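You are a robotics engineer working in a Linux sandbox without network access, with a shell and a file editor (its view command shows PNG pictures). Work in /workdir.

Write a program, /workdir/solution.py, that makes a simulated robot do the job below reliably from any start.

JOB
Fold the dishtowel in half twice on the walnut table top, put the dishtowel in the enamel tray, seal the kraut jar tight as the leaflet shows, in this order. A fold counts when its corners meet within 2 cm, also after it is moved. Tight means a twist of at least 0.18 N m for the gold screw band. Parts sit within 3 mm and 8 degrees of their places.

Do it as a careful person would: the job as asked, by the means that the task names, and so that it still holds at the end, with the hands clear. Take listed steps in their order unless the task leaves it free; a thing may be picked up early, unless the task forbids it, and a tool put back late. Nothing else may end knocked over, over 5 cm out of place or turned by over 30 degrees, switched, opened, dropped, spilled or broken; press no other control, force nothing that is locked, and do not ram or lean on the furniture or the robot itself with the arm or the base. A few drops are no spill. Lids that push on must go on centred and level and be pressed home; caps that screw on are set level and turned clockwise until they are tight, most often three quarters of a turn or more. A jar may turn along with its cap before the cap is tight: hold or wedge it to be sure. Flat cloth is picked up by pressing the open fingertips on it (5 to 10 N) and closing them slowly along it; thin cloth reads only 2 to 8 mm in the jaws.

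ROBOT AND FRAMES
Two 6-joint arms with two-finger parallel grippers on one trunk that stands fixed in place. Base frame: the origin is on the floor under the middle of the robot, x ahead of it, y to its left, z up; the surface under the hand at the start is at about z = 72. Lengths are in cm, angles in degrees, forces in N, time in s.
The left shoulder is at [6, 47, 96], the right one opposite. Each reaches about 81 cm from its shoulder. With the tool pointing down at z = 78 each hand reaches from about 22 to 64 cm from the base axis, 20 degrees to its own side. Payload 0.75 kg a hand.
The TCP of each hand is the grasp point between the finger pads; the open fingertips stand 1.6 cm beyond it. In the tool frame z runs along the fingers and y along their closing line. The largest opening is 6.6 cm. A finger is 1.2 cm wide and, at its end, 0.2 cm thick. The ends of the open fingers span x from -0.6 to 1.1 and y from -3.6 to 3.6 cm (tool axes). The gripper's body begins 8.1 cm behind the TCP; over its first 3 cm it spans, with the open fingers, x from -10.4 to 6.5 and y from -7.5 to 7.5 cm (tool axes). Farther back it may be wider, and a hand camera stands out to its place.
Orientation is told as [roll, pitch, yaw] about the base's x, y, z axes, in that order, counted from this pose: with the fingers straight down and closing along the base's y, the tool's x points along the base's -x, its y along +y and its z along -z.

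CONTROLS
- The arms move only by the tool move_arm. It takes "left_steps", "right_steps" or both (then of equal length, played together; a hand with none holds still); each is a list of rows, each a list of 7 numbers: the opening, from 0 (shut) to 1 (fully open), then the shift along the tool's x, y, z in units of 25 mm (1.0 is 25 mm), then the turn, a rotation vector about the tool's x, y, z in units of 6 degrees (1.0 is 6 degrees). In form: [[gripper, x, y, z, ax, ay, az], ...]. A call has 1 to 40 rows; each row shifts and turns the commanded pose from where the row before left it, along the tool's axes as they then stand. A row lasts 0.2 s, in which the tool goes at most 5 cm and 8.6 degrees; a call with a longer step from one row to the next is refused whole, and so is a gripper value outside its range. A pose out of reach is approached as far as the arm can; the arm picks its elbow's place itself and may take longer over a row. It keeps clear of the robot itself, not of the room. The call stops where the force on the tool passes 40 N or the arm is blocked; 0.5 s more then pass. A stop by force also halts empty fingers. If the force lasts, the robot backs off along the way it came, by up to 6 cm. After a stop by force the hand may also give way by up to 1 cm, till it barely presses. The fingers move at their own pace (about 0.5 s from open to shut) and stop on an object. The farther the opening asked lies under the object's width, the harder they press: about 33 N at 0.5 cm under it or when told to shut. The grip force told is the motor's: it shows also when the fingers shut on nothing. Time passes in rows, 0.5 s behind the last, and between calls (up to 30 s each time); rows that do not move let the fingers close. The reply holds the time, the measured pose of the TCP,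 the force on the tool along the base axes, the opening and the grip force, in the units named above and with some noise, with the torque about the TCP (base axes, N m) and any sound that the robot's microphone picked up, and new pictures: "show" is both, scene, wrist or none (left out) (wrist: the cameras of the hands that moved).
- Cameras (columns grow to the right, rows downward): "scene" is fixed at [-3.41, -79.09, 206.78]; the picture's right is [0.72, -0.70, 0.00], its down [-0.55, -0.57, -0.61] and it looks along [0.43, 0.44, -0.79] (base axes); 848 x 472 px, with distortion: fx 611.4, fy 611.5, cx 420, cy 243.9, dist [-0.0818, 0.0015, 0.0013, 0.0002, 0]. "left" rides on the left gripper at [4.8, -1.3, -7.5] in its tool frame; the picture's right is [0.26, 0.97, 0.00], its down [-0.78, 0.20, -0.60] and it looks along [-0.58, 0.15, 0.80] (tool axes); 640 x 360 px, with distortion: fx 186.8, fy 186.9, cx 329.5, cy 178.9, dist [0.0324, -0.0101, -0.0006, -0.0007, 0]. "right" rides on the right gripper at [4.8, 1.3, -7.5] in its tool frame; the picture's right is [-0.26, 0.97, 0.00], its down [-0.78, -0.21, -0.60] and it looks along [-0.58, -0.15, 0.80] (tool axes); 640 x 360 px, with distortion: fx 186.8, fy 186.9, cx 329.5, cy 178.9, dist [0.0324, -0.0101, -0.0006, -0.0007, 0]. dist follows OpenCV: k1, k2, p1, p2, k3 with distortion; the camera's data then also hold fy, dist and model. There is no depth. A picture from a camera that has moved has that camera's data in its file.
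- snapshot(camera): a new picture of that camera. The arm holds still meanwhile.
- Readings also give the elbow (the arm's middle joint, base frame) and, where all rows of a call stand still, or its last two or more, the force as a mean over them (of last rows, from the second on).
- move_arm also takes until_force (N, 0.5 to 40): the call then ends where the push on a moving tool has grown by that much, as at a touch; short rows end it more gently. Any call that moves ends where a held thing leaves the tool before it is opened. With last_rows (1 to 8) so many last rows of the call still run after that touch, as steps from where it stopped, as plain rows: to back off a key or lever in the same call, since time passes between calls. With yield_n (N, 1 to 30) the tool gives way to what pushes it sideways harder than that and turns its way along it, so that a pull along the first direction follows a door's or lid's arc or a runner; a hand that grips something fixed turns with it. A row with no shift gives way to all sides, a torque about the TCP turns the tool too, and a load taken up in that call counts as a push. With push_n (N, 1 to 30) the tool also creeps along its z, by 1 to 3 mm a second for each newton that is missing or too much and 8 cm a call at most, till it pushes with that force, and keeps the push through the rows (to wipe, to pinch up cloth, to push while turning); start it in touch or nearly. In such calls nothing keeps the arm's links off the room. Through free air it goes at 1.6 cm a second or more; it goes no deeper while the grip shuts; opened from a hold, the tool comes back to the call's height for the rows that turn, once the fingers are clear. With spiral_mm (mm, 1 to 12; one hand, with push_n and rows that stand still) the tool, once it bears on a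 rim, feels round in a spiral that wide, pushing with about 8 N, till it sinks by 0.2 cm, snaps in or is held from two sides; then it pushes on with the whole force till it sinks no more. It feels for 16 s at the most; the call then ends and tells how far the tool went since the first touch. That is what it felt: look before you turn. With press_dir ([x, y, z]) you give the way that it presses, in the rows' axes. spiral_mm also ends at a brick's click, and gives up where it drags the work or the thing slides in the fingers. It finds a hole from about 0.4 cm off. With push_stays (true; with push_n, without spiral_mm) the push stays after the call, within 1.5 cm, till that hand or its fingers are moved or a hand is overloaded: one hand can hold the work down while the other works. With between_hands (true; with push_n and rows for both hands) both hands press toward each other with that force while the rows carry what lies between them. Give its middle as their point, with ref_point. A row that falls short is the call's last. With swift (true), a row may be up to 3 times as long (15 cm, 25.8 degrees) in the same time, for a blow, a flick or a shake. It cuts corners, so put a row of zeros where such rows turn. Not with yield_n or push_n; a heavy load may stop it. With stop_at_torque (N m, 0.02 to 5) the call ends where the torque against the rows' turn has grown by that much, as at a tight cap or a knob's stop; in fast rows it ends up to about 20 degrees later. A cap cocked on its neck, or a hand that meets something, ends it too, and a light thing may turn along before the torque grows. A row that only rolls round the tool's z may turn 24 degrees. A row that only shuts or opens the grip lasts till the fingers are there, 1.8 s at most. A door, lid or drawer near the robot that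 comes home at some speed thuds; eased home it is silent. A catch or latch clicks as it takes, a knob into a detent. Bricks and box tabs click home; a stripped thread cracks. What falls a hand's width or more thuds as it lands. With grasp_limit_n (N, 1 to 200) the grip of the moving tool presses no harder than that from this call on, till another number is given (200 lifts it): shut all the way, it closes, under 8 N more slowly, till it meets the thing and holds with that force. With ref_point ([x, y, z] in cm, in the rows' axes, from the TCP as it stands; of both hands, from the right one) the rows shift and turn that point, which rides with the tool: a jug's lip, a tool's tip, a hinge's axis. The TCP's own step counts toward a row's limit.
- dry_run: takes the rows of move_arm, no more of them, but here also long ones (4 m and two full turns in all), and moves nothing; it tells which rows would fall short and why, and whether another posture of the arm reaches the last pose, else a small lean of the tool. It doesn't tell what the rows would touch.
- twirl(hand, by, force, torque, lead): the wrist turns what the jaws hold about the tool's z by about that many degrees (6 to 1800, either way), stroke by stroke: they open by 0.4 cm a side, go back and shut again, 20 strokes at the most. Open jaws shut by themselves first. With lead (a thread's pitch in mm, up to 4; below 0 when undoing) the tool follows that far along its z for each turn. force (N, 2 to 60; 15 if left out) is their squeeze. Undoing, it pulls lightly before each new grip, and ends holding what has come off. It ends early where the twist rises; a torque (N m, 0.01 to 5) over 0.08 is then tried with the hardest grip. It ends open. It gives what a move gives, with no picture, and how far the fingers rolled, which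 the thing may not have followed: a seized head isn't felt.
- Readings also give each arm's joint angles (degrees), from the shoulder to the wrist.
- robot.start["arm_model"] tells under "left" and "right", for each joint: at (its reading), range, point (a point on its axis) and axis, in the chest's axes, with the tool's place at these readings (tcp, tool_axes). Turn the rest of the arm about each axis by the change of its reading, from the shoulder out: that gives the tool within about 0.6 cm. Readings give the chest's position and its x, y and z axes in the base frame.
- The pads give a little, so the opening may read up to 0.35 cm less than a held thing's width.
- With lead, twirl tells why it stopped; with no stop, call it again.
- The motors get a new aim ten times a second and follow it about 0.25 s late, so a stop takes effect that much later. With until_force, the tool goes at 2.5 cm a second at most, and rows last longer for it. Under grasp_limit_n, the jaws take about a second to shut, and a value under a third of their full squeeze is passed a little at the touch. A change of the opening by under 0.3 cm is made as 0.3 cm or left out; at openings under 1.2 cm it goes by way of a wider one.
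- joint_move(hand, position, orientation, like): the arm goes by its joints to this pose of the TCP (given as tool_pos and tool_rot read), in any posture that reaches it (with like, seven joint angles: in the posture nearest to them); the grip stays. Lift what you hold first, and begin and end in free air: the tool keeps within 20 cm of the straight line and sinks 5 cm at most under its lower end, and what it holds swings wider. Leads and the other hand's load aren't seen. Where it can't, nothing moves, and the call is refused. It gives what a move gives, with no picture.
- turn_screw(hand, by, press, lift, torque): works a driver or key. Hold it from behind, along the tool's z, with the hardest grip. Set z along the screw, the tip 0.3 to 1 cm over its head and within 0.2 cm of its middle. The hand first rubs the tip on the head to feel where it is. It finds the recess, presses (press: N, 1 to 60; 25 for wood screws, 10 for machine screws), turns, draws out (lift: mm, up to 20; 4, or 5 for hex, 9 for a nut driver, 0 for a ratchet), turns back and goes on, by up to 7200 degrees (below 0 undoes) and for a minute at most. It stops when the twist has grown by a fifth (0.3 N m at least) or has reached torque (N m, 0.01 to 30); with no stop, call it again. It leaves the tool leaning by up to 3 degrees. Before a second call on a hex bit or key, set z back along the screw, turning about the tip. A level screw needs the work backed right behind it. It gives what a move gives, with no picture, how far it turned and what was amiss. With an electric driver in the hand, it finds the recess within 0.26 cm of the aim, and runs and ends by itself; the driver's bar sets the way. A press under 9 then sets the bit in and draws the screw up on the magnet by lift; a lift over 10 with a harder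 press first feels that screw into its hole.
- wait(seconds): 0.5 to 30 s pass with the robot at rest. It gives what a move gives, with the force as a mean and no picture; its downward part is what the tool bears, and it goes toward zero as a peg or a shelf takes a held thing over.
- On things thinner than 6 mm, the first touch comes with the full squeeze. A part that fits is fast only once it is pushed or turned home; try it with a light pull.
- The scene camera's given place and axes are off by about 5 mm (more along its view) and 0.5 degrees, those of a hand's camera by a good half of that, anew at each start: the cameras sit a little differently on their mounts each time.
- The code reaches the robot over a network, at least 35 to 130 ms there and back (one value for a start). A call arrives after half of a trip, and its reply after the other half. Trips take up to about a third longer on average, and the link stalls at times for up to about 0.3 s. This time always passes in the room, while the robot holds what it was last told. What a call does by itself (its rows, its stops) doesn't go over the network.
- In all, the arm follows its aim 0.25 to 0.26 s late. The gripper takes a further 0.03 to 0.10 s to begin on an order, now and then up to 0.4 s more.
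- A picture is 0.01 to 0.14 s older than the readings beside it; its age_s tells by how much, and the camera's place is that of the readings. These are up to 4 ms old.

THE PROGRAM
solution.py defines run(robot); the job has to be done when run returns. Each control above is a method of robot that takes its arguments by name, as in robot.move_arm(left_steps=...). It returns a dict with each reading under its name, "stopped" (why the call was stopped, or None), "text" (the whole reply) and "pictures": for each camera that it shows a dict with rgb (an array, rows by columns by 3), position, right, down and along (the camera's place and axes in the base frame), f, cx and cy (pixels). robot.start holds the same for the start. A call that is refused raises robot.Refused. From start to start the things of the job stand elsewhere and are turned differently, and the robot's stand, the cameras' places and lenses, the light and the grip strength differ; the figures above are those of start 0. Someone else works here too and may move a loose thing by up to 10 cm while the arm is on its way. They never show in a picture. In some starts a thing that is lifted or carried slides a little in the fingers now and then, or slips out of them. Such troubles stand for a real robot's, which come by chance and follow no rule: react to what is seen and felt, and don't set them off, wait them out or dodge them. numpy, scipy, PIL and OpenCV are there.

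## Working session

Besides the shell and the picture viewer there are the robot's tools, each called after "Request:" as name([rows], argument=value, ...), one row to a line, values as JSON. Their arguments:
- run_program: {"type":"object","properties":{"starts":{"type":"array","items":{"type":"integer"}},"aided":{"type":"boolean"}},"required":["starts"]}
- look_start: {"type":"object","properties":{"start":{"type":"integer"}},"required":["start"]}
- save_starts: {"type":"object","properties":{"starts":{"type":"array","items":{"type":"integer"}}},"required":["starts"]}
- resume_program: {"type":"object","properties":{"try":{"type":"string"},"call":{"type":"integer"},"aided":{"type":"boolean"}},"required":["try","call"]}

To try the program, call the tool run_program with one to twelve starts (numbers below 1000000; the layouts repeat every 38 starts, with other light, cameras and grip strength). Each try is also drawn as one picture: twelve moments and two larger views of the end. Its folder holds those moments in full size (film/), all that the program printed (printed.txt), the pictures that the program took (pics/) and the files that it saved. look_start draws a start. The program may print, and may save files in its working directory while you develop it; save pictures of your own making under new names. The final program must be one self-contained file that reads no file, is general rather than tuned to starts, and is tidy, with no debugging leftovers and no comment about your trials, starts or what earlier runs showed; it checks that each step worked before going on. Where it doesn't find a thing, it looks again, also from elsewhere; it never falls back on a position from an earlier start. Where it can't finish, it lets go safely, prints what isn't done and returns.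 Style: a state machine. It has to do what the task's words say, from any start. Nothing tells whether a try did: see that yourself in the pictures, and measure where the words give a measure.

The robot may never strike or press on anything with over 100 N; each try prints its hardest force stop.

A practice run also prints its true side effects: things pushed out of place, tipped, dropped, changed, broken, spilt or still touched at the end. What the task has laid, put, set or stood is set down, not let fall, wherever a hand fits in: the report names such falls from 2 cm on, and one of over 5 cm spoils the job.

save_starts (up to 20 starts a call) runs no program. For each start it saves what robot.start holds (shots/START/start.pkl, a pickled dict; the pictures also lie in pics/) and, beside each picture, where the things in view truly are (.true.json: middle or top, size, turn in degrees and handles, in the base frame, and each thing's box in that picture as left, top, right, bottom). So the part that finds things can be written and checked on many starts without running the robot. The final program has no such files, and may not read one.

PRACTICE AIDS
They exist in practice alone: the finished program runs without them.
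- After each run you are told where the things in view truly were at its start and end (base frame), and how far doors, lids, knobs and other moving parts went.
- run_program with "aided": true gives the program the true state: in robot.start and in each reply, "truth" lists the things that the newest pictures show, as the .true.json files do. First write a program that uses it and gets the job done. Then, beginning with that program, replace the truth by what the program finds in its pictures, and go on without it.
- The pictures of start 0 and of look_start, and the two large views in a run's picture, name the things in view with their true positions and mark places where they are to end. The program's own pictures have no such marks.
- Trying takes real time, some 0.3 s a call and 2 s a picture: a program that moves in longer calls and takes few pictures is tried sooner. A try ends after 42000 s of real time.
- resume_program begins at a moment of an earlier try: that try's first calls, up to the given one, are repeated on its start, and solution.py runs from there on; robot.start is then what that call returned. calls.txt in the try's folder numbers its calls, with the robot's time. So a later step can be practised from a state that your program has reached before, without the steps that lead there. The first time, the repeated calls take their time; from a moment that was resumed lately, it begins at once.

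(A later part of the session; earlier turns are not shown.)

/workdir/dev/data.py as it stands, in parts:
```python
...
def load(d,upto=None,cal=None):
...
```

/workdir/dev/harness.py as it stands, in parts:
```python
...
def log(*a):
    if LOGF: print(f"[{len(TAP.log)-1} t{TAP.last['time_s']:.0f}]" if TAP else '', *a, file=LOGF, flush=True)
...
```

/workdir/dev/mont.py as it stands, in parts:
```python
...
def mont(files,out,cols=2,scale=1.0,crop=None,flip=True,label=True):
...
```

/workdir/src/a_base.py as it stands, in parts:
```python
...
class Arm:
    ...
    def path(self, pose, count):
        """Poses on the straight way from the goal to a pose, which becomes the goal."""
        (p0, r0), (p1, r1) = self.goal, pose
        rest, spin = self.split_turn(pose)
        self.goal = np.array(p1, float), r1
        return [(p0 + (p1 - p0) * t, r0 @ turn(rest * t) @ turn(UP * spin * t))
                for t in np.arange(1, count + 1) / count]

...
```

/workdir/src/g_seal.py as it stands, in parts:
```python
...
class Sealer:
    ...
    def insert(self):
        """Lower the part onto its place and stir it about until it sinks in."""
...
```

```bash
cd /workdir; cat dev/cl.py dev/x6.py dev/x7.py dev/data.py dev/mock.py; ls runs; ls runs/023_start10 runs/019_start*/ | head -60
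```

```text
import itertools
def corners(): return np.array(TAP.T['dishtowel']['own_corners'])
def cl(tag,rig,arms=None): log(tag,' '.join(f"{a.name[0]}{a.pose[0].round(1).tolist()} w{a.width} Fz{a.force[2]:.0f}" for a in arms or rig.arms),'|',corners().tolist(),TAP.T['dishtowel']['top_z'])
def tip_pose(tip,axes):
    low=max(-0.6*-axes[2,0],1.1*-axes[2,0])
    return tip+UP*low-FINGER*axes[:,2],axes
def body_clear(pose):
    pts=np.array([[6.5,1.5,-6],[6.5,-1.5,-6],[6.5,1.5,-9],[6.5,-1.5,-9]]+[[x,y,z] for x in(-2.6,2.6) for y in(-7.5,7.5) for z in(-8.1,-11)]+[[3,0,-20],[-3,0,-20]])@pose[1].T+pose[0]
    return np.all((pts[:,0]>18.5)|(pts[:,2]>85))
def can(a,pose): return body_clear(pose) and a.reaches(*pose)
def pinch(rig,jobs,w0=6.,F=9,base=.2,n=4,show='both',lift=3.,hover=6,tries=2):
    """jobs: arm -> (point, axes)"""
    way=lambda a,lift=0.,push=0.,w=None:(*tip_pose(at_height(jobs[a][0],TABLE+base+lift),jobs[a][1]),w,-UP*push)
    rig.move({a:[way(a,max(hover,min(a.goal[0][2]-TABLE-2,12)),0,w0),way(a,min(hover,3.))] for a in jobs},still=1)
    rig.settle(list(jobs),.2,2); todo=list(jobs)
    for k in range(tries):
        rig.move({a:[way(a),way(a,0,F+5*k)] for a in todo},speed=5,free=False,still=1); cl('press',rig,jobs)
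        rig.grip(todo,*np.linspace(w0,0,n+1)[1:],0)
        if rig.stopped: rig.grip(todo,0,0)
        rig.move({a:[way(a),way(a,1.2)] for a in todo},speed=6,free=False,still=1)
        todo=[a for a in jobs if a.width<.1]
        if not todo: break
        log('missed',[a.name for a in todo]); rig.grip(todo,w0)
    rig.move({a:[way(a,lift)] for a in jobs},speed=6,free=False,show=show); cl('lift',rig,jobs)
    return not todo
def release(rig,arms,w=3.,up=14,d=np.zeros(3)):
    rig.grip(arms,w/2,w)
    rig.move({a:[(a.goal[0]+UP*1.5+d*1.5,a.goal[1]),(a.goal[0]+UP*4+d*2,a.goal[1]),(a.goal[0]+UP*up+d*2,a.goal[1],JAWS)] for a in arms},speed=10,show='both')
def spread():
    C=corners(); return np.round([norm((C[i]-C[j])[:2]) for i in range(4) for j in range(i)],1)
def lay_path(p,d,h,last=.8): return [at_height(p+d*x,TABLE+z) for x,z in [(-h-7,h+1.2),(-h-1,h-1.8),(-h+3,h-4.5),(-2,3),(0,last)]]
def frame():
    C=corners(); C=C[np.argsort(-C[:,1])]; l=C[:2][np.argsort(C[:2,0])]; r=C[2:][np.argsort(C[2:,0])]
    v=unit((l-r).mean(0)*[1,1,0]); return l,r,np.cross(v,UP),v
def lay_poses(grips,end,dphi,d,h,roll,last):
    Rz=turn(UP*dphi); r=np.cross(UP,d)*np.sign(d[0])
    rolls=np.array([1,1,.8,.2,0] if d[0]<0 else [0,0,.2,.9,1])*roll
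    return {a:[tip_pose(p+Rz@o,turn(-r*t)@Rz@A) for p,t in zip(lay_path(end,d,h,last),rolls)] for a,(o,A) in grips.items()}
def hang_and_lay(rig,grips,mid,plan,dphi,d,end,h,show='scene'):
    up=at_height(mid,TABLE+h+2); top=lay_path(end,d,h)[0]+UP*.8
    rig.move({a:[tip_pose(up-UP*3+o,B)] for a,(o,B) in grips.items()},speed=10,free=False)
    rig.move({a:[tip_pose(up+(top-up)*t*t+turn(UP*dphi*t)@o,turn(UP*dphi*t)@B) for t in(.1,.25,.4,.55,.7)[:1+int(abs(dphi)/20)]]+[(plan[a][0][0]+UP*.8,plan[a][0][1])] for a,(o,B) in grips.items()},speed=10,still=3,show='both',free=False); cl('high',rig)
    rig.move({a:plan[a][:3] for a in grips},speed=8,show=show,free=False); cl('mid',rig)
    rig.move({a:plan[a][3:] for a in grips},speed=8,show=show,free=False); cl('laid',rig)
def fold1(rig,w0=6.,F=10,inset=5,taut=.4):
    L,R=rig.arms; l,r,u,v=frame(); hd=bearing(u); H={L:hd-90,R:hd+90}
    M={L:l.mean(0)-v*inset,R:r.mean(0)+v*inset}; h=15.9-w0/2; c=(M[L]+M[R])/2
    dphi=(-12 if c[1]<-7 else 0)-hd; d=-turn(UP*dphi)@u; end=np.array([max(29.5,c[0]-16.5),c[1]-(1.5 if c[1]<-7 else 0),0])
    grips={}
    for a in M:
        o=(M[a]-c)*[1,1,0]; o+=unit(o)*taut
        for t,roll in sorted(itertools.product(range(0,50,5),(15,)),key=sum):
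            A=tool_axes(H[a],t)
            if can(a,tip_pose(M[a],A)) and can(a,tip_pose(M[a]+UP*(h+2),A)) and all(can(a,w) for w in lay_poses({a:(o,A)},end,dphi,d,h,roll,.8)[a]): break
        else: raise Trouble('no reach')
        log('lean',a.name,t); grips[a]=o,A
    if not pinch(rig,{a:(M[a],grips[a][1]) for a in M},w0,F,show='scene'): return
    hang_and_lay(rig,grips,c,lay_poses(grips,end,dphi,d,h,15,.8),dphi,d,end,h)
    release(rig,rig.arms); cl('end1',rig); log(spread())
    return end
def carry_plan(grips,u,h,turns,want):
    opts=[]
    for dphi,sg,ex,ey,roll in itertools.product(turns,(1,-1),np.arange(28,52,2.),np.arange(-24,16,2.),(0,15,30)):
        r=turn(UP*dphi)@u; d=np.cross(UP,r)*sg; end=np.array([ex,ey,0])
        box=np.array([end+d*a+r*b for a in(2,-h-4) for b in(-7.5,7.5)])
        if box[:,0].min()<want[0]-19 or box[:,1].min()<want[1]-20 or box[:,1].max()>want[1]+19: continue
        opts.append((abs(d[1])*2+roll/15+norm((box.mean(0)-want+[6,6,0])[:2])/10+2*(d[0]>0),dphi,d,end,roll))
    for cost,dphi,d,end,roll in sorted(opts,key=lambda o:o[0]):
        plan=lay_poses(grips,end,dphi,d,h,roll,1.2)
        if all(can(a,plan[a][i]) for i in(0,-1,2) for a in plan):
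            log('carry',dphi,d,end,roll); return plan,dphi,d,end
    raise Trouble('no carry plan')
def fold2(rig,kind,F=13,w0=6.3,w1=5.5):
    L,R=rig.arms; l,r,u,v=frame(); c=(l+r).mean(0)/2; crease=c-u*14.3; hd=bearing(u)
    far,near=(L,R) if c[1]>-2 and L.reaches(*tip_pose(crease+u*13,tool_axes(hd))) else (R,L); side=1 if far is L else -1
    P={near:crease+u*2.3,far:crease+u*13}; A={near:tool_axes(hd,28),far:tool_axes(hd,0)}
    log('fold2',kind,far.name,P[near],P[far],[can(a,tip_pose(P[a],A[a])) for a in P])
    at=lambda a,z,w=None,y=0,push=0:(*tip_pose(at_height(P[a]+v*y,TABLE+z),A[a]),w,-UP*push)
    rig.move({a:[at(a,12,w0,14 if a is L else -14),at(a,8,w0)] for a in P},show='both')
    if kind=='G3':
        rig.move({a:[at(a,3.5)] for a in P})
        if not pinch(rig,{near:(P[near],A[near])},w0,F,base=.4,lift=4,hover=3): return
    elif not pinch(rig,{a:(P[a],A[a]) for a in P},w0,F,base=.4,lift=3): return
    again=[far] if kind=='G1' else [far,near]
    rig.move({a:[at(a,1.3)] for a in ([near] if kind=='G3' else P)},speed=5,free=False)
    rig.grip(again,3,w1,show='both'); cl('opened',rig)
    rig.move({a:[at(a,.4),at(a,.4,push=2)] for a in again},speed=4,free=False,show='both'); rig.grip(again,3.5,1.5,0,0)
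    if rig.stopped: rig.grip(again,0,0)
    rig.move({a:[at(a,3)] for a in P},speed=5,free=False,show='both'); cl('regrip',rig)
    h=17.5; mid=(P[near]+P[far])/2; dz=1. if kind=='G1' else 0
    grips={a:((P[a]-mid)*1.05+UP*(dz/2 if a is near else -dz/2),A[a]) for a in P}
    plan,dphi,d,end=carry_plan(grips,u,h,[side*t for t in(90,75,60,45)],np.array(TAP.T0))
    hang_and_lay(rig,grips,mid,plan,dphi,d,end,h)
    release(rig,rig.arms,w=3.5,d=d*(d[0]>0)); cl('end2',rig); log(spread())
    return d,end
def experiment(tap):
    rig=new_rig(tap); cached_calibration(rig); L,R=rig.arms; rig.call('snapshot',camera='scene'); tap.T0=corners().mean(0)
    kind={3:'G1',13:'G1',5:'G1',4:'G2',6:'G2',10:'G2',8:'G3',14:'G3'}[START]
    if fold1(rig) is None: return
    fold2(rig,kind)
    rig.move({L:[(np.array([30,40,100.]),tool_axes(-45))],R:[(np.array([30,-20,95.]),tool_axes(45,10))]},show='both')
def experiment(tap):
    rig=new_rig(tap); cached_calibration(rig); L,R=rig.arms; rig.call('snapshot',camera='scene')
    kind,tests={3:('x',[(3,.3),(4.5,.3)]),4:('x',[(2,.3),(3,.3)]),5:('y',[(3,.3),(4.5,.3)]),6:('y',[(2,.3),(3,.3)]),10:('d',[(3,.3),(5,.3)]),13:('d',[(4,.3),(2.5,.3)]),14:('x',[(4,.15),(4,.45)]),8:('f',[(18,0),(28,0)])}[START]
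    if fold1(rig) is None: return
    l,r,u,v=frame(); hd=bearing(u)
    for inset,t in tests:
        l,r,_,_=frame(); jobs={}
        for a,c,s in((L,l,1),(R,r,-1)):
            c=u*(c@u).max()+v*s*(c@v*s).max()
            if kind=='x': jobs[a]=(c-v*s*2.5,-u,tool_axes(hd-90*s,10))
            if kind=='y': jobs[a]=(c-u*2.5,-v*s,tool_axes(hd,10))
            if kind=='d': jobs[a]=(c-(u+v*s)*.35,-unit(u+v*s),tool_axes(hd-45*s,10))
            if kind=='f': jobs[a]=(c-v*s*2.5-u*4.5,tool_axes(hd-90*s,25))
        log('test',kind,inset,t)
        if kind=='f':
            pinch(rig,jobs,6,inset,base=.4,lift=6); rig.move({a:[(a.goal[0]-UP*5.3,a.goal[1])] for a in jobs},speed=5,free=False)
        else:
            way=plough(rig,jobs,inset,t); rig.move({a:[way(a,0,.7)] for a in jobs},speed=5,free=False)
        release(rig,rig.arms,w=5,up=7); cl('after',rig)
exec(open('/workdir/dev/src.py').read())
NAMES=dict(weight='stoneware pickle weight',gasket='orange jar gasket',lid='white airlock lid',band='gold screw band',bung='black rubber bung',chamber='clear airlock chamber',bell='green airlock bell',cap='red airlock cap',jar='kraut jar',board='airlock parts board',tray='enamel tray',towel='dishtowel',leaflet='kraut jar leaflet',table='walnut table top')
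SURVEYS={s:f'/workdir/runs/020_start{s}' for s in(0,1,2,7,9,11,15,18,20,22,29,34)}; SURVEYS.update({s:f'/workdir/runs/013_start{s}' for s in(6,8,10,13)}); SURVEYS.update({s:f'/workdir/runs/009_start{s}' for s in(3,4,5,14)})
def load(d,upto=None,cal=None):
    L=pickle.load(open(d+'/log.pkl','rb')); s=int(d.split('start')[-1].split('_')[0]); arms=[Arm(n,L[0][2]) for n in('left','right')]
    f=d+'/cal.pkl' if os.path.exists(d+'/cal.pkl') else f'/workdir/dev/cal/{s}.pkl'
    for a,c in zip(arms,pickle.load(open(f,'rb'))): a.offsets,a.sag,a.mount=c
    views=[];T={}
    for i,e in enumerate(L[:upto]):
        r=e[2]
        for t in r.get('truth') or []: T[t['name']]=t
        if 'left_tool_pos' in r:
            for a in arms: a.read(r)
        for a in arms:
            if a.name in (r.get('pictures') or {}): v=View(r['pictures'][a.name],a); v.call=i; v.T={k:T[n] for k,n in NAMES.items() if n in T}; views.append(v)
    for a in arms:
        if any(v.arm is a for v in views): balance_white(a,views[:30])
    return arms,views,{k:T[n] for k,n in NAMES.items() if n in T}
def draw(v,bodies,c=None,r=60,k=4,others=()):
    p=v.project(bodies[0].middle if c is None else c); M=np.array([[-k,0,k*(r+p[0])],[0,-k,k*(r+p[1])]],float)
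    im=cv2.warpAffine(v.rgb,M,(int(2*r*k),int(2*r*k)),flags=cv2.INTER_CUBIC)
    for b in bodies:
        P=b.edges(v,list(bodies)+list(others))[0]
        for q in v.project(P)@M[:,:2].T+M[:,2]: cv2.circle(im,(int(round(q[0])),int(round(q[1]))),1,(255,0,255),-1)
    return im[...,::-1]
def sheet(ims,n=4,f='v/a.png'):
    ims=list(ims); ims+=[ims[0]*0]*(-len(ims)%n); cv2.imwrite(f,np.vstack([np.hstack(ims[i:i+n]) for i in range(0,len(ims),n)]))
def profile(pairs,r1,z0,z1,st=.02,others=()):
    """pairs: (body, view). mean edginess over (r,z) on the half facing the eye and the far half"""
    R=np.arange(.1,r1,st);Z=np.arange(z1,z0,-st); acc=np.zeros((2,len(Z),len(R))); n=acc*0
    for b,v in pairs:
        f=unit(np.cross(b.axis,np.cross(v.eye-b.foot,b.axis))); s=np.cross(b.axis,f)
        for th in np.arange(0,6.28,.2):
            P=b.foot+Z[:,None,None]*b.axis+R[None,:,None]*(np.cos(th)*f+np.sin(th)*s); px,nn=v.normals(P,np.cos(th)*s-np.sin(th)*f)
            ok=v.shows(px); k=int(np.cos(th)<0); e=v.edginess(px,nn); acc[k]+=np.minimum(e/(1-e),5)*ok; n[k]+=ok
    return acc/(n+1),R,Z
def show_profile(pairs,r1,z0,z1,st=.02,k=2):
    A,R,Z=profile(pairs,r1,z0,z1,st); A=A/A.max((1,2),keepdims=True); im=np.stack([A[0],(A[0]*A[1])**.5,A[1]],-1)**1.5
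    im=cv2.resize((im*255).astype(np.uint8),None,fx=k,fy=k,interpolation=cv2.INTER_CUBIC)
    for ring in pairs[0][0].rings:
        for r in ring[:2]:
            for z in ring[2:]: cv2.circle(im,(int(((r-.1)/st+.5)*k),int(((z1-z)/st+.5)*k)),3,(0,255,255),1)
    return im
"""kinematic mock: planning only"""
import sys,json,glob,pickle,time,traceback,numpy as np
sys.path.insert(0,'/workdir'); import solution as S
from solution import *
def truth(s):
    T={}
    for f in glob.glob(f'/workdir/shots/{s}/pics/*.true.json'):
        d=json.load(open(f))
        for t in (d if isinstance(d,list) else d['things']): T[t['name']]=T.get(t['name'],{})|t
    return T
class Fake:
    class Refused(Exception): pass
    def __init__(s,n):
        s.start=pickle.load(open(f'/workdir/shots/{n}/start.pkl','rb')); s.T=truth(n); s.start['truth']=list(s.T.values())
        s.arms=[Arm(k,s.start) for k in('left','right')]; s.t=0; s.pics=0; s.bad=[]; s.hold=None; s.minroom=(9,); s.bodies={}
        for k in ['jar']+PARTS:
            t=s.T[NAMES[k]]; ax=turn(UP*t['yaw']*1.7)@turn(X*t['tilt']*(t['tilt']>5))@UP; b=Body(k,np.zeros(3),ax); s.bodies[k]=b.moved(np.array(t['centre'])-b.middle).resting(t['foot_top_z'][0] if t['tilt']<30 else 72)
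    def reply(s,show=()):
        r={'time_s':s.t,'stopped':None,'pictures':{}}
        for a in s.arms:
            p,R,_=a.forward(a.q); M=R@POINTING_DOWN; q=np.zeros(7); q[JOINTS]=a.q; n=a.name
            r|={n+'_tool_pos':p,n+'_tool_rot':np.degrees([np.arctan2(M[2,1],M[2,2]),-np.arcsin(M[2,0]),np.arctan2(M[1,0],M[0,0])]),n+'_joint angles':q,n+'_gripper_width':a.width,n+'_wrist_force':np.zeros(3),n+'_wrist_torque':np.zeros(3)}
            if n in show: r['pictures'][n]=s.start['pictures'][n]; s.pics+=1
        return r
    def snapshot(s,camera): return s.reply([camera])
    def move_arm(s,show=None,**k):
        moved=[a for a in s.arms if a.name+'_steps' in k]
        for a in moved:
            b=getattr(S.TAP.rig,a.name); rows=k[a.name+'_steps']; assert len(rows)<=40
            for row in rows:
                p,R=a.command; a.command=p+R@np.array(row[1:4])*2.5,R@turn(np.array(row[4:])*6)
                q=a.inverse(*a.command,a.q)
                if np.any(q<a.limits[:,0])or np.any(q>a.limits[:,1]) or norm(a.forward(q)[0]-a.command[0])>.1: s.bad.append((len(S.TAP.log),a.name,q.round(),a.command[0].round()))
                a.q=q
                if s.scene and a.name=='left' and not b.push.any():
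                    rm=s.scene.room(a.forward(q-b.dead_band(q)[0])[:2],a.width,('peg','jar','neck',s.last))
                    if rm<s.minroom[0]-.1:
                        P=a.forward(q-b.dead_band(q)[0]); P=hand_points(round(a.width,1))[0]@P[1].T+P[0]; al={k:v for k,v in (s.scene.bodies|s.scene.boxes).items() if k not in('peg','jar','neck',s.last)}
                        s.minroom=(float(round(rm,1)),len(S.TAP.log),min(al,key=lambda k:al[k].distance(P).min()),s.last)
            a.q=b.joints_for(*b.goal,a.q); w=rows[-1][0]*JAWS
            if a.name=='left':
                tip=a.pose[0]+a.pose[1][:,2]
                if w<.01 and not s.hold:
                    n=min(s.bodies,key=lambda n:s.bodies[n].distance(tip)); s.hold=s.bodies[n].seen_from(a.pose); s.last=n
                if s.hold:
                    s.bodies[s.hold.name]=s.hold.carried(a.pose)
                    if w>2*GRIPS[s.hold.name][0]: s.hold=None
                    else: w=2*GRIPS[s.hold.name][0]
            a.width=w if w or a.name=='left' else .3
        s.t+=.2*len(rows)+.6
        return s.reply([a.name for a in moved] if show else ())
def same(b,*a,**k): b.merit=1.; return b
Body.fitted=Body.aligned=same; S.best_shift=lambda *a,**k:(np.zeros(3),1.)
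def setup(n):
    F=Fake(n); F.scene=None; F.last=''
    def search(sc,name,views,*a): sc.bodies[name]=F.bodies[name].moved(0); return True
    Scene.search=search
    def rect(views,m,size,z,area):
        t=F.T.get(NAMES[{'lid':'tray'}.get(m,m)])
        if t is None and m=='board': g=F.T[NAMES['gasket']]; return np.array(g['centre'])-6*toward(g['yaw']+90),turn(UP*(g['yaw']+90)),1
        if t is None: t=dict(centre=[52,-38,72],yaw=-90)
        return at_height(t.get('centre',t.get('top')),z),turn(UP*(t.get('yaw',-90)+90)),1
    S.find_rectangle=rect
    def cal(rig,force=False):
        sc=Scene(); sc.add_tray([]); L=F.T.get(NAMES['leaflet']) or dict(centre=[F.T[NAMES['table']]['top'][0]+17,F.T[NAMES['table']]['top'][1]+2,0],yaw=-90)
        A=turn(UP*(L['yaw']+90)); f=at_height(L['centre'],72)-9.65*A[:,0]; sh=A@turn(Y*30)
        f0=f'/workdir/dev/cal/{n}.npy'
        sc.boxes|=find_leaflet(np.load(f0) if os.path.exists(f0) else np.array([f+sh@[0,y,z] for y in np.linspace(-20.5,20.5,9) for z in range(4,28,3)])); F.scene=sc; return sc,[]
    S.cached_calibration=cal
    return F
if __name__=='__main__':
    for n in eval(sys.argv[1]):
        F=setup(n); S.START=n; S.LOGF=open(f'/tmp/mock{n}.txt','w'); S.TAP=S.Tap(F); t=time.time()
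        try: S.experiment(S.TAP); o='ok'
        except Exception as e: S.log(traceback.format_exc()); o=repr(e)
        S.LOGF.close(); L=open(f'/tmp/mock{n}.txt').read()
        print(n,o,'t%.0f calls %d pics %d cpu %.0f'%(F.t,len(S.TAP.log),F.pics,time.time()-t),'jar',F.bodies['jar'].foot[:2].round(),'room',F.minroom,'bad',len(F.bad),F.bad[:1],'picks',L.count('gripped'),set(l.split('TROUBLE')[1] for l in L.split('\n') if 'TROUBLE' in l) or '',flush=True)
003_start19
004_start1
004_start19
004_start3
005_start10
005_start13
005_start14
005_start3
005_start4
005_start5
005_start6
005_start8
006_start14
006_start16
006_start20
006_start3
006_start4
006_start5
007_start14
007_start16
007_start20
007_start3
007_start4
007_start5
008_start14
008_start3
008_start5
009_start14
009_start3
009_start4
009_start5
010_start3
010_start5
011_start5
012_start3
012_start5
013_start10
013_start13
013_start14
013_start3
013_start4
013_start5
013_start6
013_start8
014_start10
014_start13
014_start14
014_start3
014_start4
014_start5
014_start6
014_start8
015_start10
015_start13
015_start14
015_start3
015_start4
015_start5
015_start6
015_start8
016_start3
017_start10
017_start13
017_start14
017_start3
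017_start4
017_start5
017_start6
017_start8
018_start10
018_start13
018_start14
018_start3
018_start4
018_start5
018_start6
018_start8
019_start10
019_start13
019_start14
019_start3
019_start4
019_start5
019_start6
019_start8
020_start0
020_start1
020_start11
020_start15
020_start18
020_start2
020_start20
020_start22
020_start29
020_start34
020_start7
020_start9
021_start0
021_start10
021_start3
021_start4
021_start5
021_start6
022_start0
022_start10
022_start3
022_start4
022_start5
022_start6
023_start0
023_start10
023_start3
023_start4
023_start6
runs/019_start10/:
calls.txt
film
film.png
log.pkl
log.txt
pics
printed.txt
solution.py

runs/019_start13/:
calls.txt
film
film.png
log.pkl
log.txt
pics
printed.txt
solution.py

runs/019_start14/:
calls.txt
film
film.png
log.pkl
log.txt
pics
printed.txt
solution.py

runs/019_start3/:
calls.txt
film
film.png
log.pkl
log.txt
pics
printed.txt
solution.py

runs/019_start4/:
calls.txt
film
film.png
log.pkl
log.txt
pics
printed.txt
solution.py

runs/019_start5/:
calls.txt
film
film.png
log.pkl
log.txt
pics
printed.txt
solution.py
```

```bash
cd /workdir; for s in 3 4 5 6 8 10 13 14; do echo "== $s"; cut -c1-230 runs/019_start$s/log.txt | grep -E "end1|end2|\] \[|regrip|Error|Trouble|carry|STOP" | head -12; done; ls runs/019_start3/pics | tr '\n' ' '; cat dev/mont.py
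```

```text
== 3
[14 t32] end1 l[29.4, 15.9, 88.2] w6.59 Fz-8 r[29.6, -15.5, 88.5] w6.59 Fz-8 | [[42.3, 21.1, 72.1], [42.1, -19.1, 72.1], [42.2, -20.1, 72.3], [42.3, 19.8, 72.3]] 73.9
[14 t32] [40.2 41.2  1.   1.3 38.9 39.9]
[14 t32] fold2 G1 left [30.23  0.47 72.2 ] [40.93  0.43 72.2 ] [True, True]
[20 t44]    STOP stopped in row 3 (left hand): the held thing left the tool; the commanded pose is now the measured one
[28 t57] regrip l[41.2, 0.0, 77.6] w0.38 Fz-7 r[29.6, 0.4, 77.4] w0.22 Fz-7 | [[43.2, 15.7, 72.1], [41.2, -16.1, 72.1], [43.4, -13.6, 72.2], [43.1, 14.2, 72.3]] 79.2
[28 t57] carry 90 [-1.  0.  0.] [30.  4.  0.] 15
[34 t74] end2 l[29.9, 9.7, 88.9] w6.56 Fz-7 r[30.1, -2.2, 90.4] w6.59 Fz-7 | [[46.8, 7.6, 72.1], [46.5, 5.0, 72.2], [47.1, 5.6, 72.4], [44.4, 6.7, 72.1]] 76.4
[34 t74] [2.6 2.  0.8 2.6 2.7 2.9]
== 4
[14 t32] end1 l[29.6, 15.8, 88.2] w6.55 Fz-8 r[29.7, -15.3, 88.6] w6.59 Fz-7 | [[42.4, 20.6, 72.1], [42.2, -19.3, 72.1], [42.2, -20.6, 72.2], [42.6, 19.3, 72.2]] 73.9
[14 t32] [39.9 41.2  1.3  1.3 38.6 39.9]
[14 t32] fold2 G2 right [30.35  0.09 72.15] [41.05  0.01 72.15] [True, False]
[18 t42]    STOP stopped in row 2 (left hand): the held thing left the tool; the commanded pose is now the measured one
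[26 t68] regrip l[29.6, -0.1, 77.5] w0.68 Fz-7 r[41.1, 0.1, 77.3] w0.34 Fz-7 | [[41.5, 16.2, 72.1], [41.7, -15.7, 72.1], [42.3, -16.0, 72.3], [41.8, 14.3, 72.2]] 78.8
[26 t68] carry -90 [-1.    0.01 -0.  ] [30. -4.  0.] 15
[32 t91] end2 l[30.0, 2.4, 89.6] w6.57 Fz-9 r[30.0, -9.7, 89.3] w6.59 Fz-7 | [[46.8, -8.7, 72.1], [45.4, -7.5, 72.1], [44.9, -8.1, 72.1], [45.1, -9.0, 72.5]] 75.2
[32 t91] [1.8 2.  0.8 1.7 1.5 0.9]
== 5
[14 t31] end1 l[29.5, 15.7, 88.3] w6.6 Fz-7 r[29.5, -15.6, 88.3] w6.6 Fz-8 | [[42.3, 21.0, 72.1], [41.4, -18.5, 72.1], [42.8, -20.9, 72.1], [42.8, 18.8, 72.2]] 73.8
[14 t31] [39.5 41.9  2.8  2.3 37.3 39.7]
[14 t31] fold2 G1 right [30.33  0.24 72.12] [41.03  0.11 72.12] [True, False]
[19 t43]    STOP stopped in row 2 (left hand): the held thing left the tool; the commanded pose is now the measured one
[27 t55] regrip l[29.6, 0.2, 77.4] w0.2 Fz-7 r[40.9, 0.1, 77.1] w0.28 Fz-8 | [[42.3, 17.5, 72.1], [42.1, -15.8, 72.1], [43.0, -16.1, 72.3], [43.5, 14.1, 72.2]] 78.5
[27 t55] carry -90 [-1.    0.01 -0.  ] [28. -6.  0.] 15
[28 t58]    STOP stopped in row 8 (left hand): the arm was blocked (arm near the other arm); the commanded pose is now the measured one
[33 t74] end2 l[28.1, 0.6, 89.2] w6.56 Fz-7 r[28.1, -11.6, 89.1] w6.56 Fz-7 | [[45.5, 11.7, 72.2], [44.7, 0.9, 72.2], [42.5, -14.0, 72.1], [42.7, -13.2, 72.3]] 75.9
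[33 t74] [10.8 25.9 15.1 25.1 14.2  0.8]
== 6
[14 t32] end1 l[30.0, 10.0, 88.3] w6.6 Fz-6 r[30.2, -21.4, 88.4] w6.58 Fz-8 | [[41.2, 15.5, 72.1], [42.8, -24.7, 72.1], [42.9, -26.1, 72.2], [43.0, 13.7, 72.1]] 74.1
[14 t32] [40.2 41.6  1.4  2.5 38.4 39.8]
[14 t32] fold2 G2 right [30.48 -5.62 72.12] [41.18 -5.42 72.12] [True, True]
[20 t46]    STOP stopped in row 3 (right hand): the held thing left the tool; the commanded pose is now the measured one
[28 t62] regrip l[29.7, -5.9, 77.7] w0.35 Fz-8 r[41.3, -5.2, 77.5] w0.9 Fz-4 | [[40.1, 11.3, 72.1], [41.8, -20.6, 72.1], [42.3, -21.6, 72.3], [42.0, 9.5, 72.1]] 78.9
[28 t62] carry -90 [-1.   -0.02  0.  ] [30. -6.  0.] 15
[34 t80] end2 l[29.7, 0.5, 89.7] w6.6 Fz-8 r[30.1, -11.6, 89.2] w6.6 Fz-8 | [[49.2, -6.0, 72.1], [47.4, -5.1, 72.1], [45.3, -10.9, 72.1], [45.7, -13.1, 72.1]] 76.5
[34 t80] [2.  6.3 6.2 7.9 8.2 2.2]
== 8
[14 t27] end1 l[36.0, 4.0, 88.7] w6.56 Fz-7 r[29.3, -27.5, 88.4] w6.56 Fz-8 | [[48.7, 5.3, 72.1], [40.4, -33.9, 72.1], [40.2, -35.0, 72.3], [48.6, 3.8, 72.3]] 73.9
[14 t27] [40.1 41.2  1.1  1.5 38.6 39.7]
[14 t27] fold2 G3 right [ 32.74 -12.44  72.2 ] [ 43.2  -14.68  72.2 ] [False, True]
== 10
    else: raise Trouble('no reach')
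<run_path>.Trouble: no reach
== 13
[13 t31] end1 l[29.5, 10.9, 88.3] w6.59 Fz-7 r[29.6, -20.5, 88.4] w6.59 Fz-8 | [[41.9, 15.8, 72.1], [41.7, -24.3, 72.1], [41.9, -25.4, 72.3], [42.0, 14.5, 72.2]] 73.9
[13 t31] [40.1 41.2  1.1  1.3 38.8 39.9]
[13 t31] fold2 G1 right [29.88 -4.81 72.17] [40.58 -4.85 72.17] [True, True]
[17 t42]    STOP stopped in row 3 (right hand): the held thing left the tool; the commanded pose is now the measured one
[25 t55] regrip l[29.2, -4.9, 77.6] w0.21 Fz-8 r[40.6, -4.8, 77.1] w0.38 Fz-7 | [[41.9, 11.2, 72.1], [41.5, -20.9, 72.1], [44.0, -19.4, 72.1], [42.2, 9.3, 72.2]] 78.5
[25 t55] carry -90 [-1.  0. -0.] [28. -8.  0.] 15
[31 t72] end2 l[28.1, -1.6, 90.2] w6.59 Fz-7 r[28.0, -13.6, 88.7] w6.59 Fz-8 | [[45.0, -13.3, 72.3], [43.9, -12.4, 72.2], [42.9, -12.8, 72.1], [43.2, -13.7, 72.6]] 76.2
[31 t72] [1.4 2.2 1.1 1.8 1.5 0.9]
== 14
[14 t31] end1 l[30.5, 14.7, 88.5] w6.59 Fz-8 r[30.5, -16.8, 88.2] w6.59 Fz-9 | [[43.1, 19.5, 72.1], [43.2, -20.6, 72.1], [43.2, -22.0, 72.2], [43.8, 18.0, 72.2]] 73.8
[14 t31] [40.1 41.5  1.4  1.7 38.6 40. ]
[14 t31] fold2 G3 right [31.33 -1.2  72.15] [42.03 -1.27 72.15] [True, True]
[28 t61] regrip l[30.6, -0.9, 76.8] w0.32 Fz-7 r[41.9, -1.3, 76.6] w0.25 Fz-7 | [[39.8, 16.5, 72.1], [38.9, -16.8, 72.1], [39.8, -16.9, 72.3], [40.6, 14.6, 72.2]] 78.7
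[28 t61] carry -90 [-1.    0.01 -0.  ] [30. -6.  0.] 15
[34 t82] end2 l[30.2, 0.2, 89.6] w6.59 Fz-6 r[30.1, -11.4, 88.6] w6.59 Fz-7 | [[48.5, -6.6, 72.2], [47.7, -5.9, 72.1], [46.2, -8.1, 72.1], [47.0, -9.5, 72.1]] 74.9
[34 t82] [1.1 2.7 2.7 3.3 3.7 1.6]
000_left.json 000_left.png 000_right.json 000_right.png 000_scene.json 000_scene.png 001_scene.json 001_scene.png 010_scene.json 010_scene.png 012_left.json 012_left.png 012_right.json 012_right.png 012_scene.json 012_scene.png 013_scene.json 013_scene.png 014_scene.json 014_scene.png 016_left.json 016_left.png 016_right.json 016_right.png 016_scene.json 016_scene.png 017_left.json 017_left.png 017_right.json 017_right.png 017_scene.json 017_scene.png 027_left.json 027_left.png 027_right.json 027_right.png 027_scene.json 027_scene.png 029_left.json 029_left.png 029_scene.json 029_scene.png 030_left.json 030_left.png 030_scene.json 030_scene.png 032_left.json 032_left.png 032_right.json 032_right.png 032_scene.json 032_scene.png 034_left.json 034_left.png 034_right.json 034_right.png 034_scene.json 034_scene.png 035_scene.json 035_scene.png 036_scene.json 036_scene.png 038_left.json 038_left.png 038_right.json 038_right.png 038_scene.json 038_scene.png 039_left.json 039_left.png 039_right.json 039_right.png 039_scene.json 039_scene.png import cv2,numpy as np,sys,glob
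def mont(files,out,cols=2,scale=1.0,crop=None,flip=True,label=True):
    ims=[]
    for f in files:
        i=cv2.imread(f) if isinstance(f,str) else f
        if flip and not (isinstance(f,str) and 'scene' in f): i=i[::-1,::-1]
        if crop: i=i[crop[1]:crop[3],crop[0]:crop[2]]
        i=cv2.resize(np.ascontiguousarray(i),None,fx=scale,fy=scale,interpolation=cv2.INTER_CUBIC if scale>1 else cv2.INTER_AREA)
        if label and isinstance(f,str): cv2.putText(i,f.split('/')[-1][:-4],(3,14),0,.5,(0,255,255),1)
        ims.append(i)
    H=max(i.shape[0] for i in ims);W=max(i.shape[1] for i in ims)
    ims=[cv2.copyMakeBorder(i,0,H-i.shape[0],0,W-i.shape[1],0) for i in ims]
    while len(ims)%cols: ims.append(np.zeros_like(ims[0]))
    cv2.imwrite(out,np.vstack([np.hstack(ims[i:i+cols]) for i in range(0,len(ims),cols)]))
```

View /workdir/runs/019_start4/film.png

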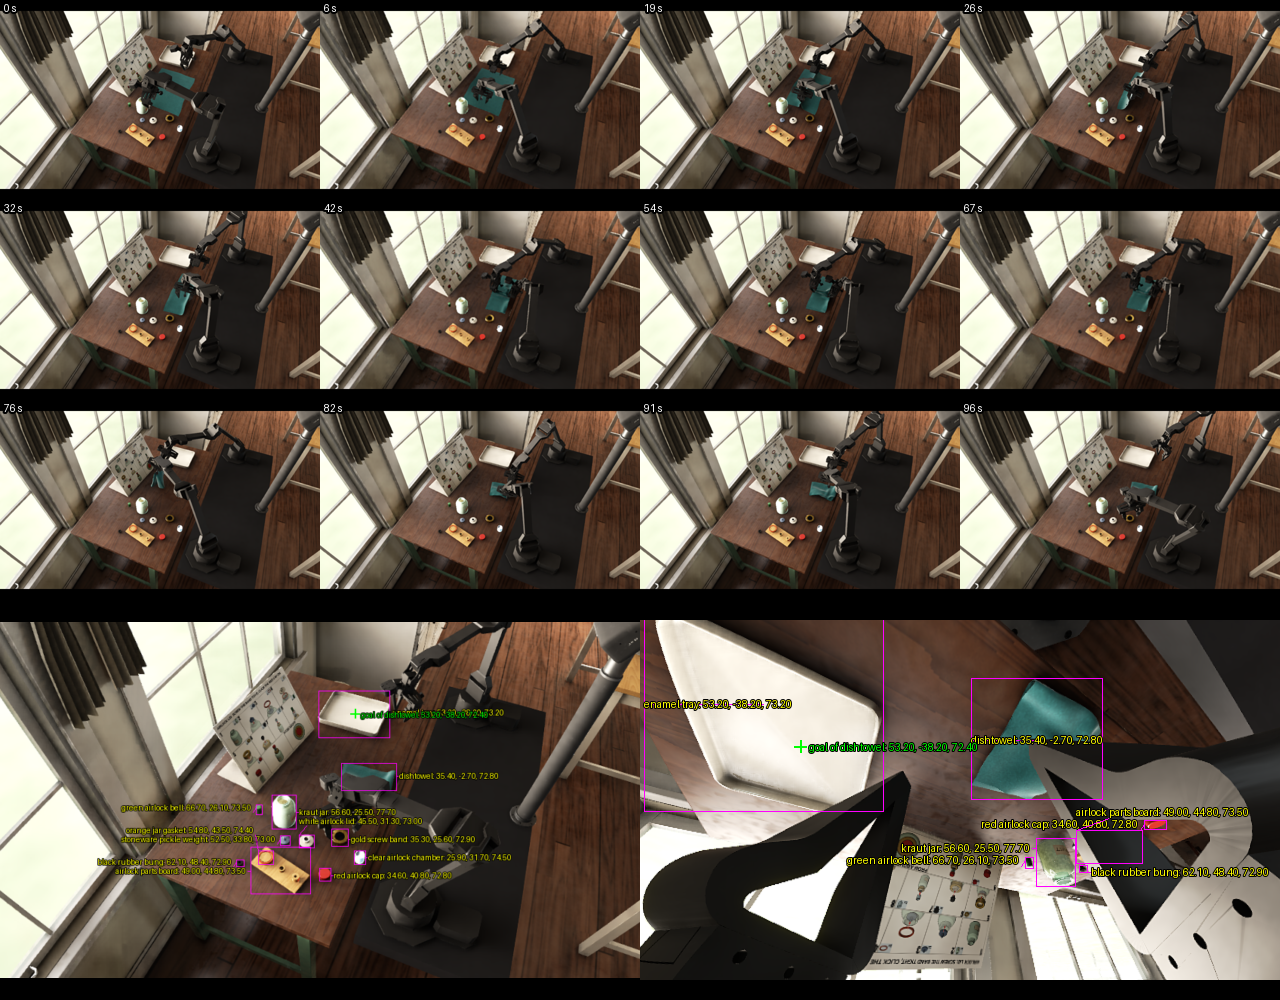

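```bash
cd /workdir; ls runs/019_start4/pics/*.png | sed 's/.*\///' | tr '\n' ' '; cat runs/019_start4/log.txt | cut -c1-200; python - <<'E'
import sys; sys.path.insert(0,'dev')
from mont import mont
import glob
f=sorted(glob.glob('runs/019_start4/pics/*_left.png')+glob.glob('runs/019_start4/pics/*_right.png'))
print(len(f)); mont(f[6:18],'v/a.png',cols=3,scale=.8)
import pickle
L=pickle.load(open('runs/019_start4/log.pkl','rb'))
print([t for t in L[-1][2]['truth'] if t['name']=='dishtowel'])
E
python -c "import mujoco" ; which gcc g++ clang; python -c "import numba"
```

```text
000_left.png 000_right.png 000_scene.png 001_scene.png 010_scene.png 012_left.png 012_right.png 012_scene.png 013_scene.png 014_scene.png 016_left.png 016_right.png 016_scene.png 017_left.png 017_right.png 017_scene.png 025_left.png 025_right.png 025_scene.png 027_left.png 027_right.png 027_scene.png 028_left.png 028_right.png 028_scene.png 031_left.png 031_right.png 031_scene.png 033_left.png 033_right.png 033_scene.png 034_scene.png 035_scene.png 038_left.png 038_right.png 038_scene.png 039_left.png 039_right.png 039_scene.png [1 t0] lean left 0
[1 t0] lean right 0
[5 t9] press l[45.6, 15.5, 73.9] w5.99 Fz13 r[45.6, -14.8, 73.8] w5.99 Fz12 | [[30.8, 20.8, 72.1], [30.8, -19.4, 72.1], [60.5, -20.4, 72.1], [60.4, 19.9, 72.1]] 72.2
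[8 t19] lift l[45.5, 15.5, 76.6] w0.23 Fz-7 r[45.6, -14.9, 76.9] w0.21 Fz-7 | [[33.4, 20.6, 72.1], [33.8, -19.6, 72.1], [57.8, -20.4, 72.1], [57.3, 19.8, 72.1]] 76.9
[10 t23] high l[49.0, 15.5, 88.6] w0.23 Fz-2 r[48.9, -15.1, 88.6] w0.21 Fz-2 | [[48.7, 20.6, 74.0], [49.6, -18.8, 73.7], [50.3, -20.5, 74.2], [51.6, 19.1, 74.3]] 88.6
[11 t26] mid l[39.4, 15.5, 82.2] w0.23 Fz-5 r[39.0, -15.2, 82.1] w0.21 Fz-4 | [[47.4, 20.5, 72.1], [47.5, -19.4, 72.1], [47.5, -20.7, 72.2], [47.5, 19.5, 72.2]] 82.1
[12 t28] laid l[29.8, 15.7, 74.5] w0.23 Fz4 r[29.6, -15.1, 74.6] w0.21 Fz6 | [[42.4, 20.7, 72.1], [42.3, -19.2, 72.1], [42.4, -20.5, 72.2], [42.6, 19.4, 72.2]] 74.7
[14 t32] end1 l[29.6, 15.8, 88.2] w6.55 Fz-8 r[29.7, -15.3, 88.6] w6.59 Fz-7 | [[42.4, 20.6, 72.1], [42.2, -19.3, 72.1], [42.2, -20.6, 72.2], [42.6, 19.3, 72.2]] 73.9
[14 t32] [39.9 41.2  1.3  1.3 38.6 39.9]
[14 t32] fold2 G2 right [30.35  0.09 72.15] [41.05  0.01 72.15] [True, False]
[17 t40] press l[29.6, 0.2, 74.1] w6.14 Fz13 r[41.0, -0.1, 73.9] w6.31 Fz14 | [[41.2, 20.2, 72.1], [40.6, -19.5, 72.1], [40.5, -20.7, 72.2], [41.2, 18.8, 72.3]] 73.6
[18 t42]    STOP stopped in row 2 (left hand): the held thing left the tool; the commanded pose is now the measured one
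[21 t51] lift l[29.5, -0.0, 77.9] w0.29 Fz-8 r[41.3, 0.3, 78.1] w1.03 Fz-5 | [[41.3, 17.7, 72.1], [40.9, -16.9, 72.1], [41.0, -17.7, 72.3], [41.5, 16.0, 72.2]] 78.4
[23 t54] opened l[29.6, -0.0, 75.5] w5.47 Fz5 r[41.1, 0.1, 75.4] w5.53 Fz-0 | [[41.6, 17.9, 72.1], [40.9, -17.1, 72.1], [41.1, -17.8, 72.3], [41.8, 16.1, 72.2]] 76.2
[26 t68] regrip l[29.6, -0.1, 77.5] w0.68 Fz-7 r[41.1, 0.1, 77.3] w0.34 Fz-7 | [[41.5, 16.2, 72.1], [41.7, -15.7, 72.1], [42.3, -16.0, 72.3], [41.8, 14.3, 72.2]] 78.8
[26 t68] carry -90 [-1.    0.01 -0.  ] [30. -4.  0.] 15
[28 t76] high l[54.0, 2.1, 93.2] w0.29 Fz-4 r[53.9, -9.7, 91.5] w0.3 Fz1 | [[55.1, -6.8, 72.1], [54.9, -6.9, 72.6], [54.4, -7.4, 73.3], [56.4, -7.5, 74.3]] 94.4
[29 t79] mid l[44.2, 2.2, 87.4] w0.29 Fz-3 r[44.1, -9.7, 87.3] w0.3 Fz-2 | [[51.4, -9.7, 72.1], [51.0, -8.9, 72.1], [50.1, -9.4, 72.1], [52.9, -9.9, 72.9]] 88.8
[30 t82] laid l[30.1, 2.2, 75.7] w0.29 Fz5 r[30.3, -9.4, 75.6] w0.3 Fz6 | [[46.6, -8.5, 72.1], [45.2, -7.4, 72.1], [44.7, -8.0, 72.1], [44.8, -8.9, 72.5]] 77.1
[32 t91] end2 l[30.0, 2.4, 89.6] w6.57 Fz-9 r[30.0, -9.7, 89.3] w6.59 Fz-7 | [[46.8, -8.7, 72.1], [45.4, -7.5, 72.1], [44.9, -8.1, 72.1], [45.1, -9.0, 72.5]] 75.2
[32 t91] [1.8 2.  0.8 1.7 1.5 0.9]
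22
[{'name': 'dishtowel', 'centre': [35.4, -2.7, 72.8], 'corners': [[26.4, 4.4, 72.4], [26.2, -11.3, 73.9], [46.8, -8.7, 72.1], [43.7, 5.6, 72.3]], 'top_z': 75.2, 'own_corners': [[46.8, -8.7, 72.1], [45.4, -7.5, 72.1], [44.9, -8.1, 72.1], [45.1, -9.0, 72.5]], 'lies_open': 0.27}]which: no gcc in (/usr/local/sbin:/usr/local/bin:/usr/sbin:/usr/bin:/sbin:/bin)
which: no g++ in (/usr/local/sbin:/usr/local/bin:/usr/sbin:/usr/bin:/sbin:/bin)
which: no clang in (/usr/local/sbin:/usr/local/bin:/usr/sbin:/usr/bin:/sbin:/bin)
Traceback (most recent call last):
  File "<string>", line 1, in <module>
    import numba
ModuleNotFoundError: No module named 'numba'
```

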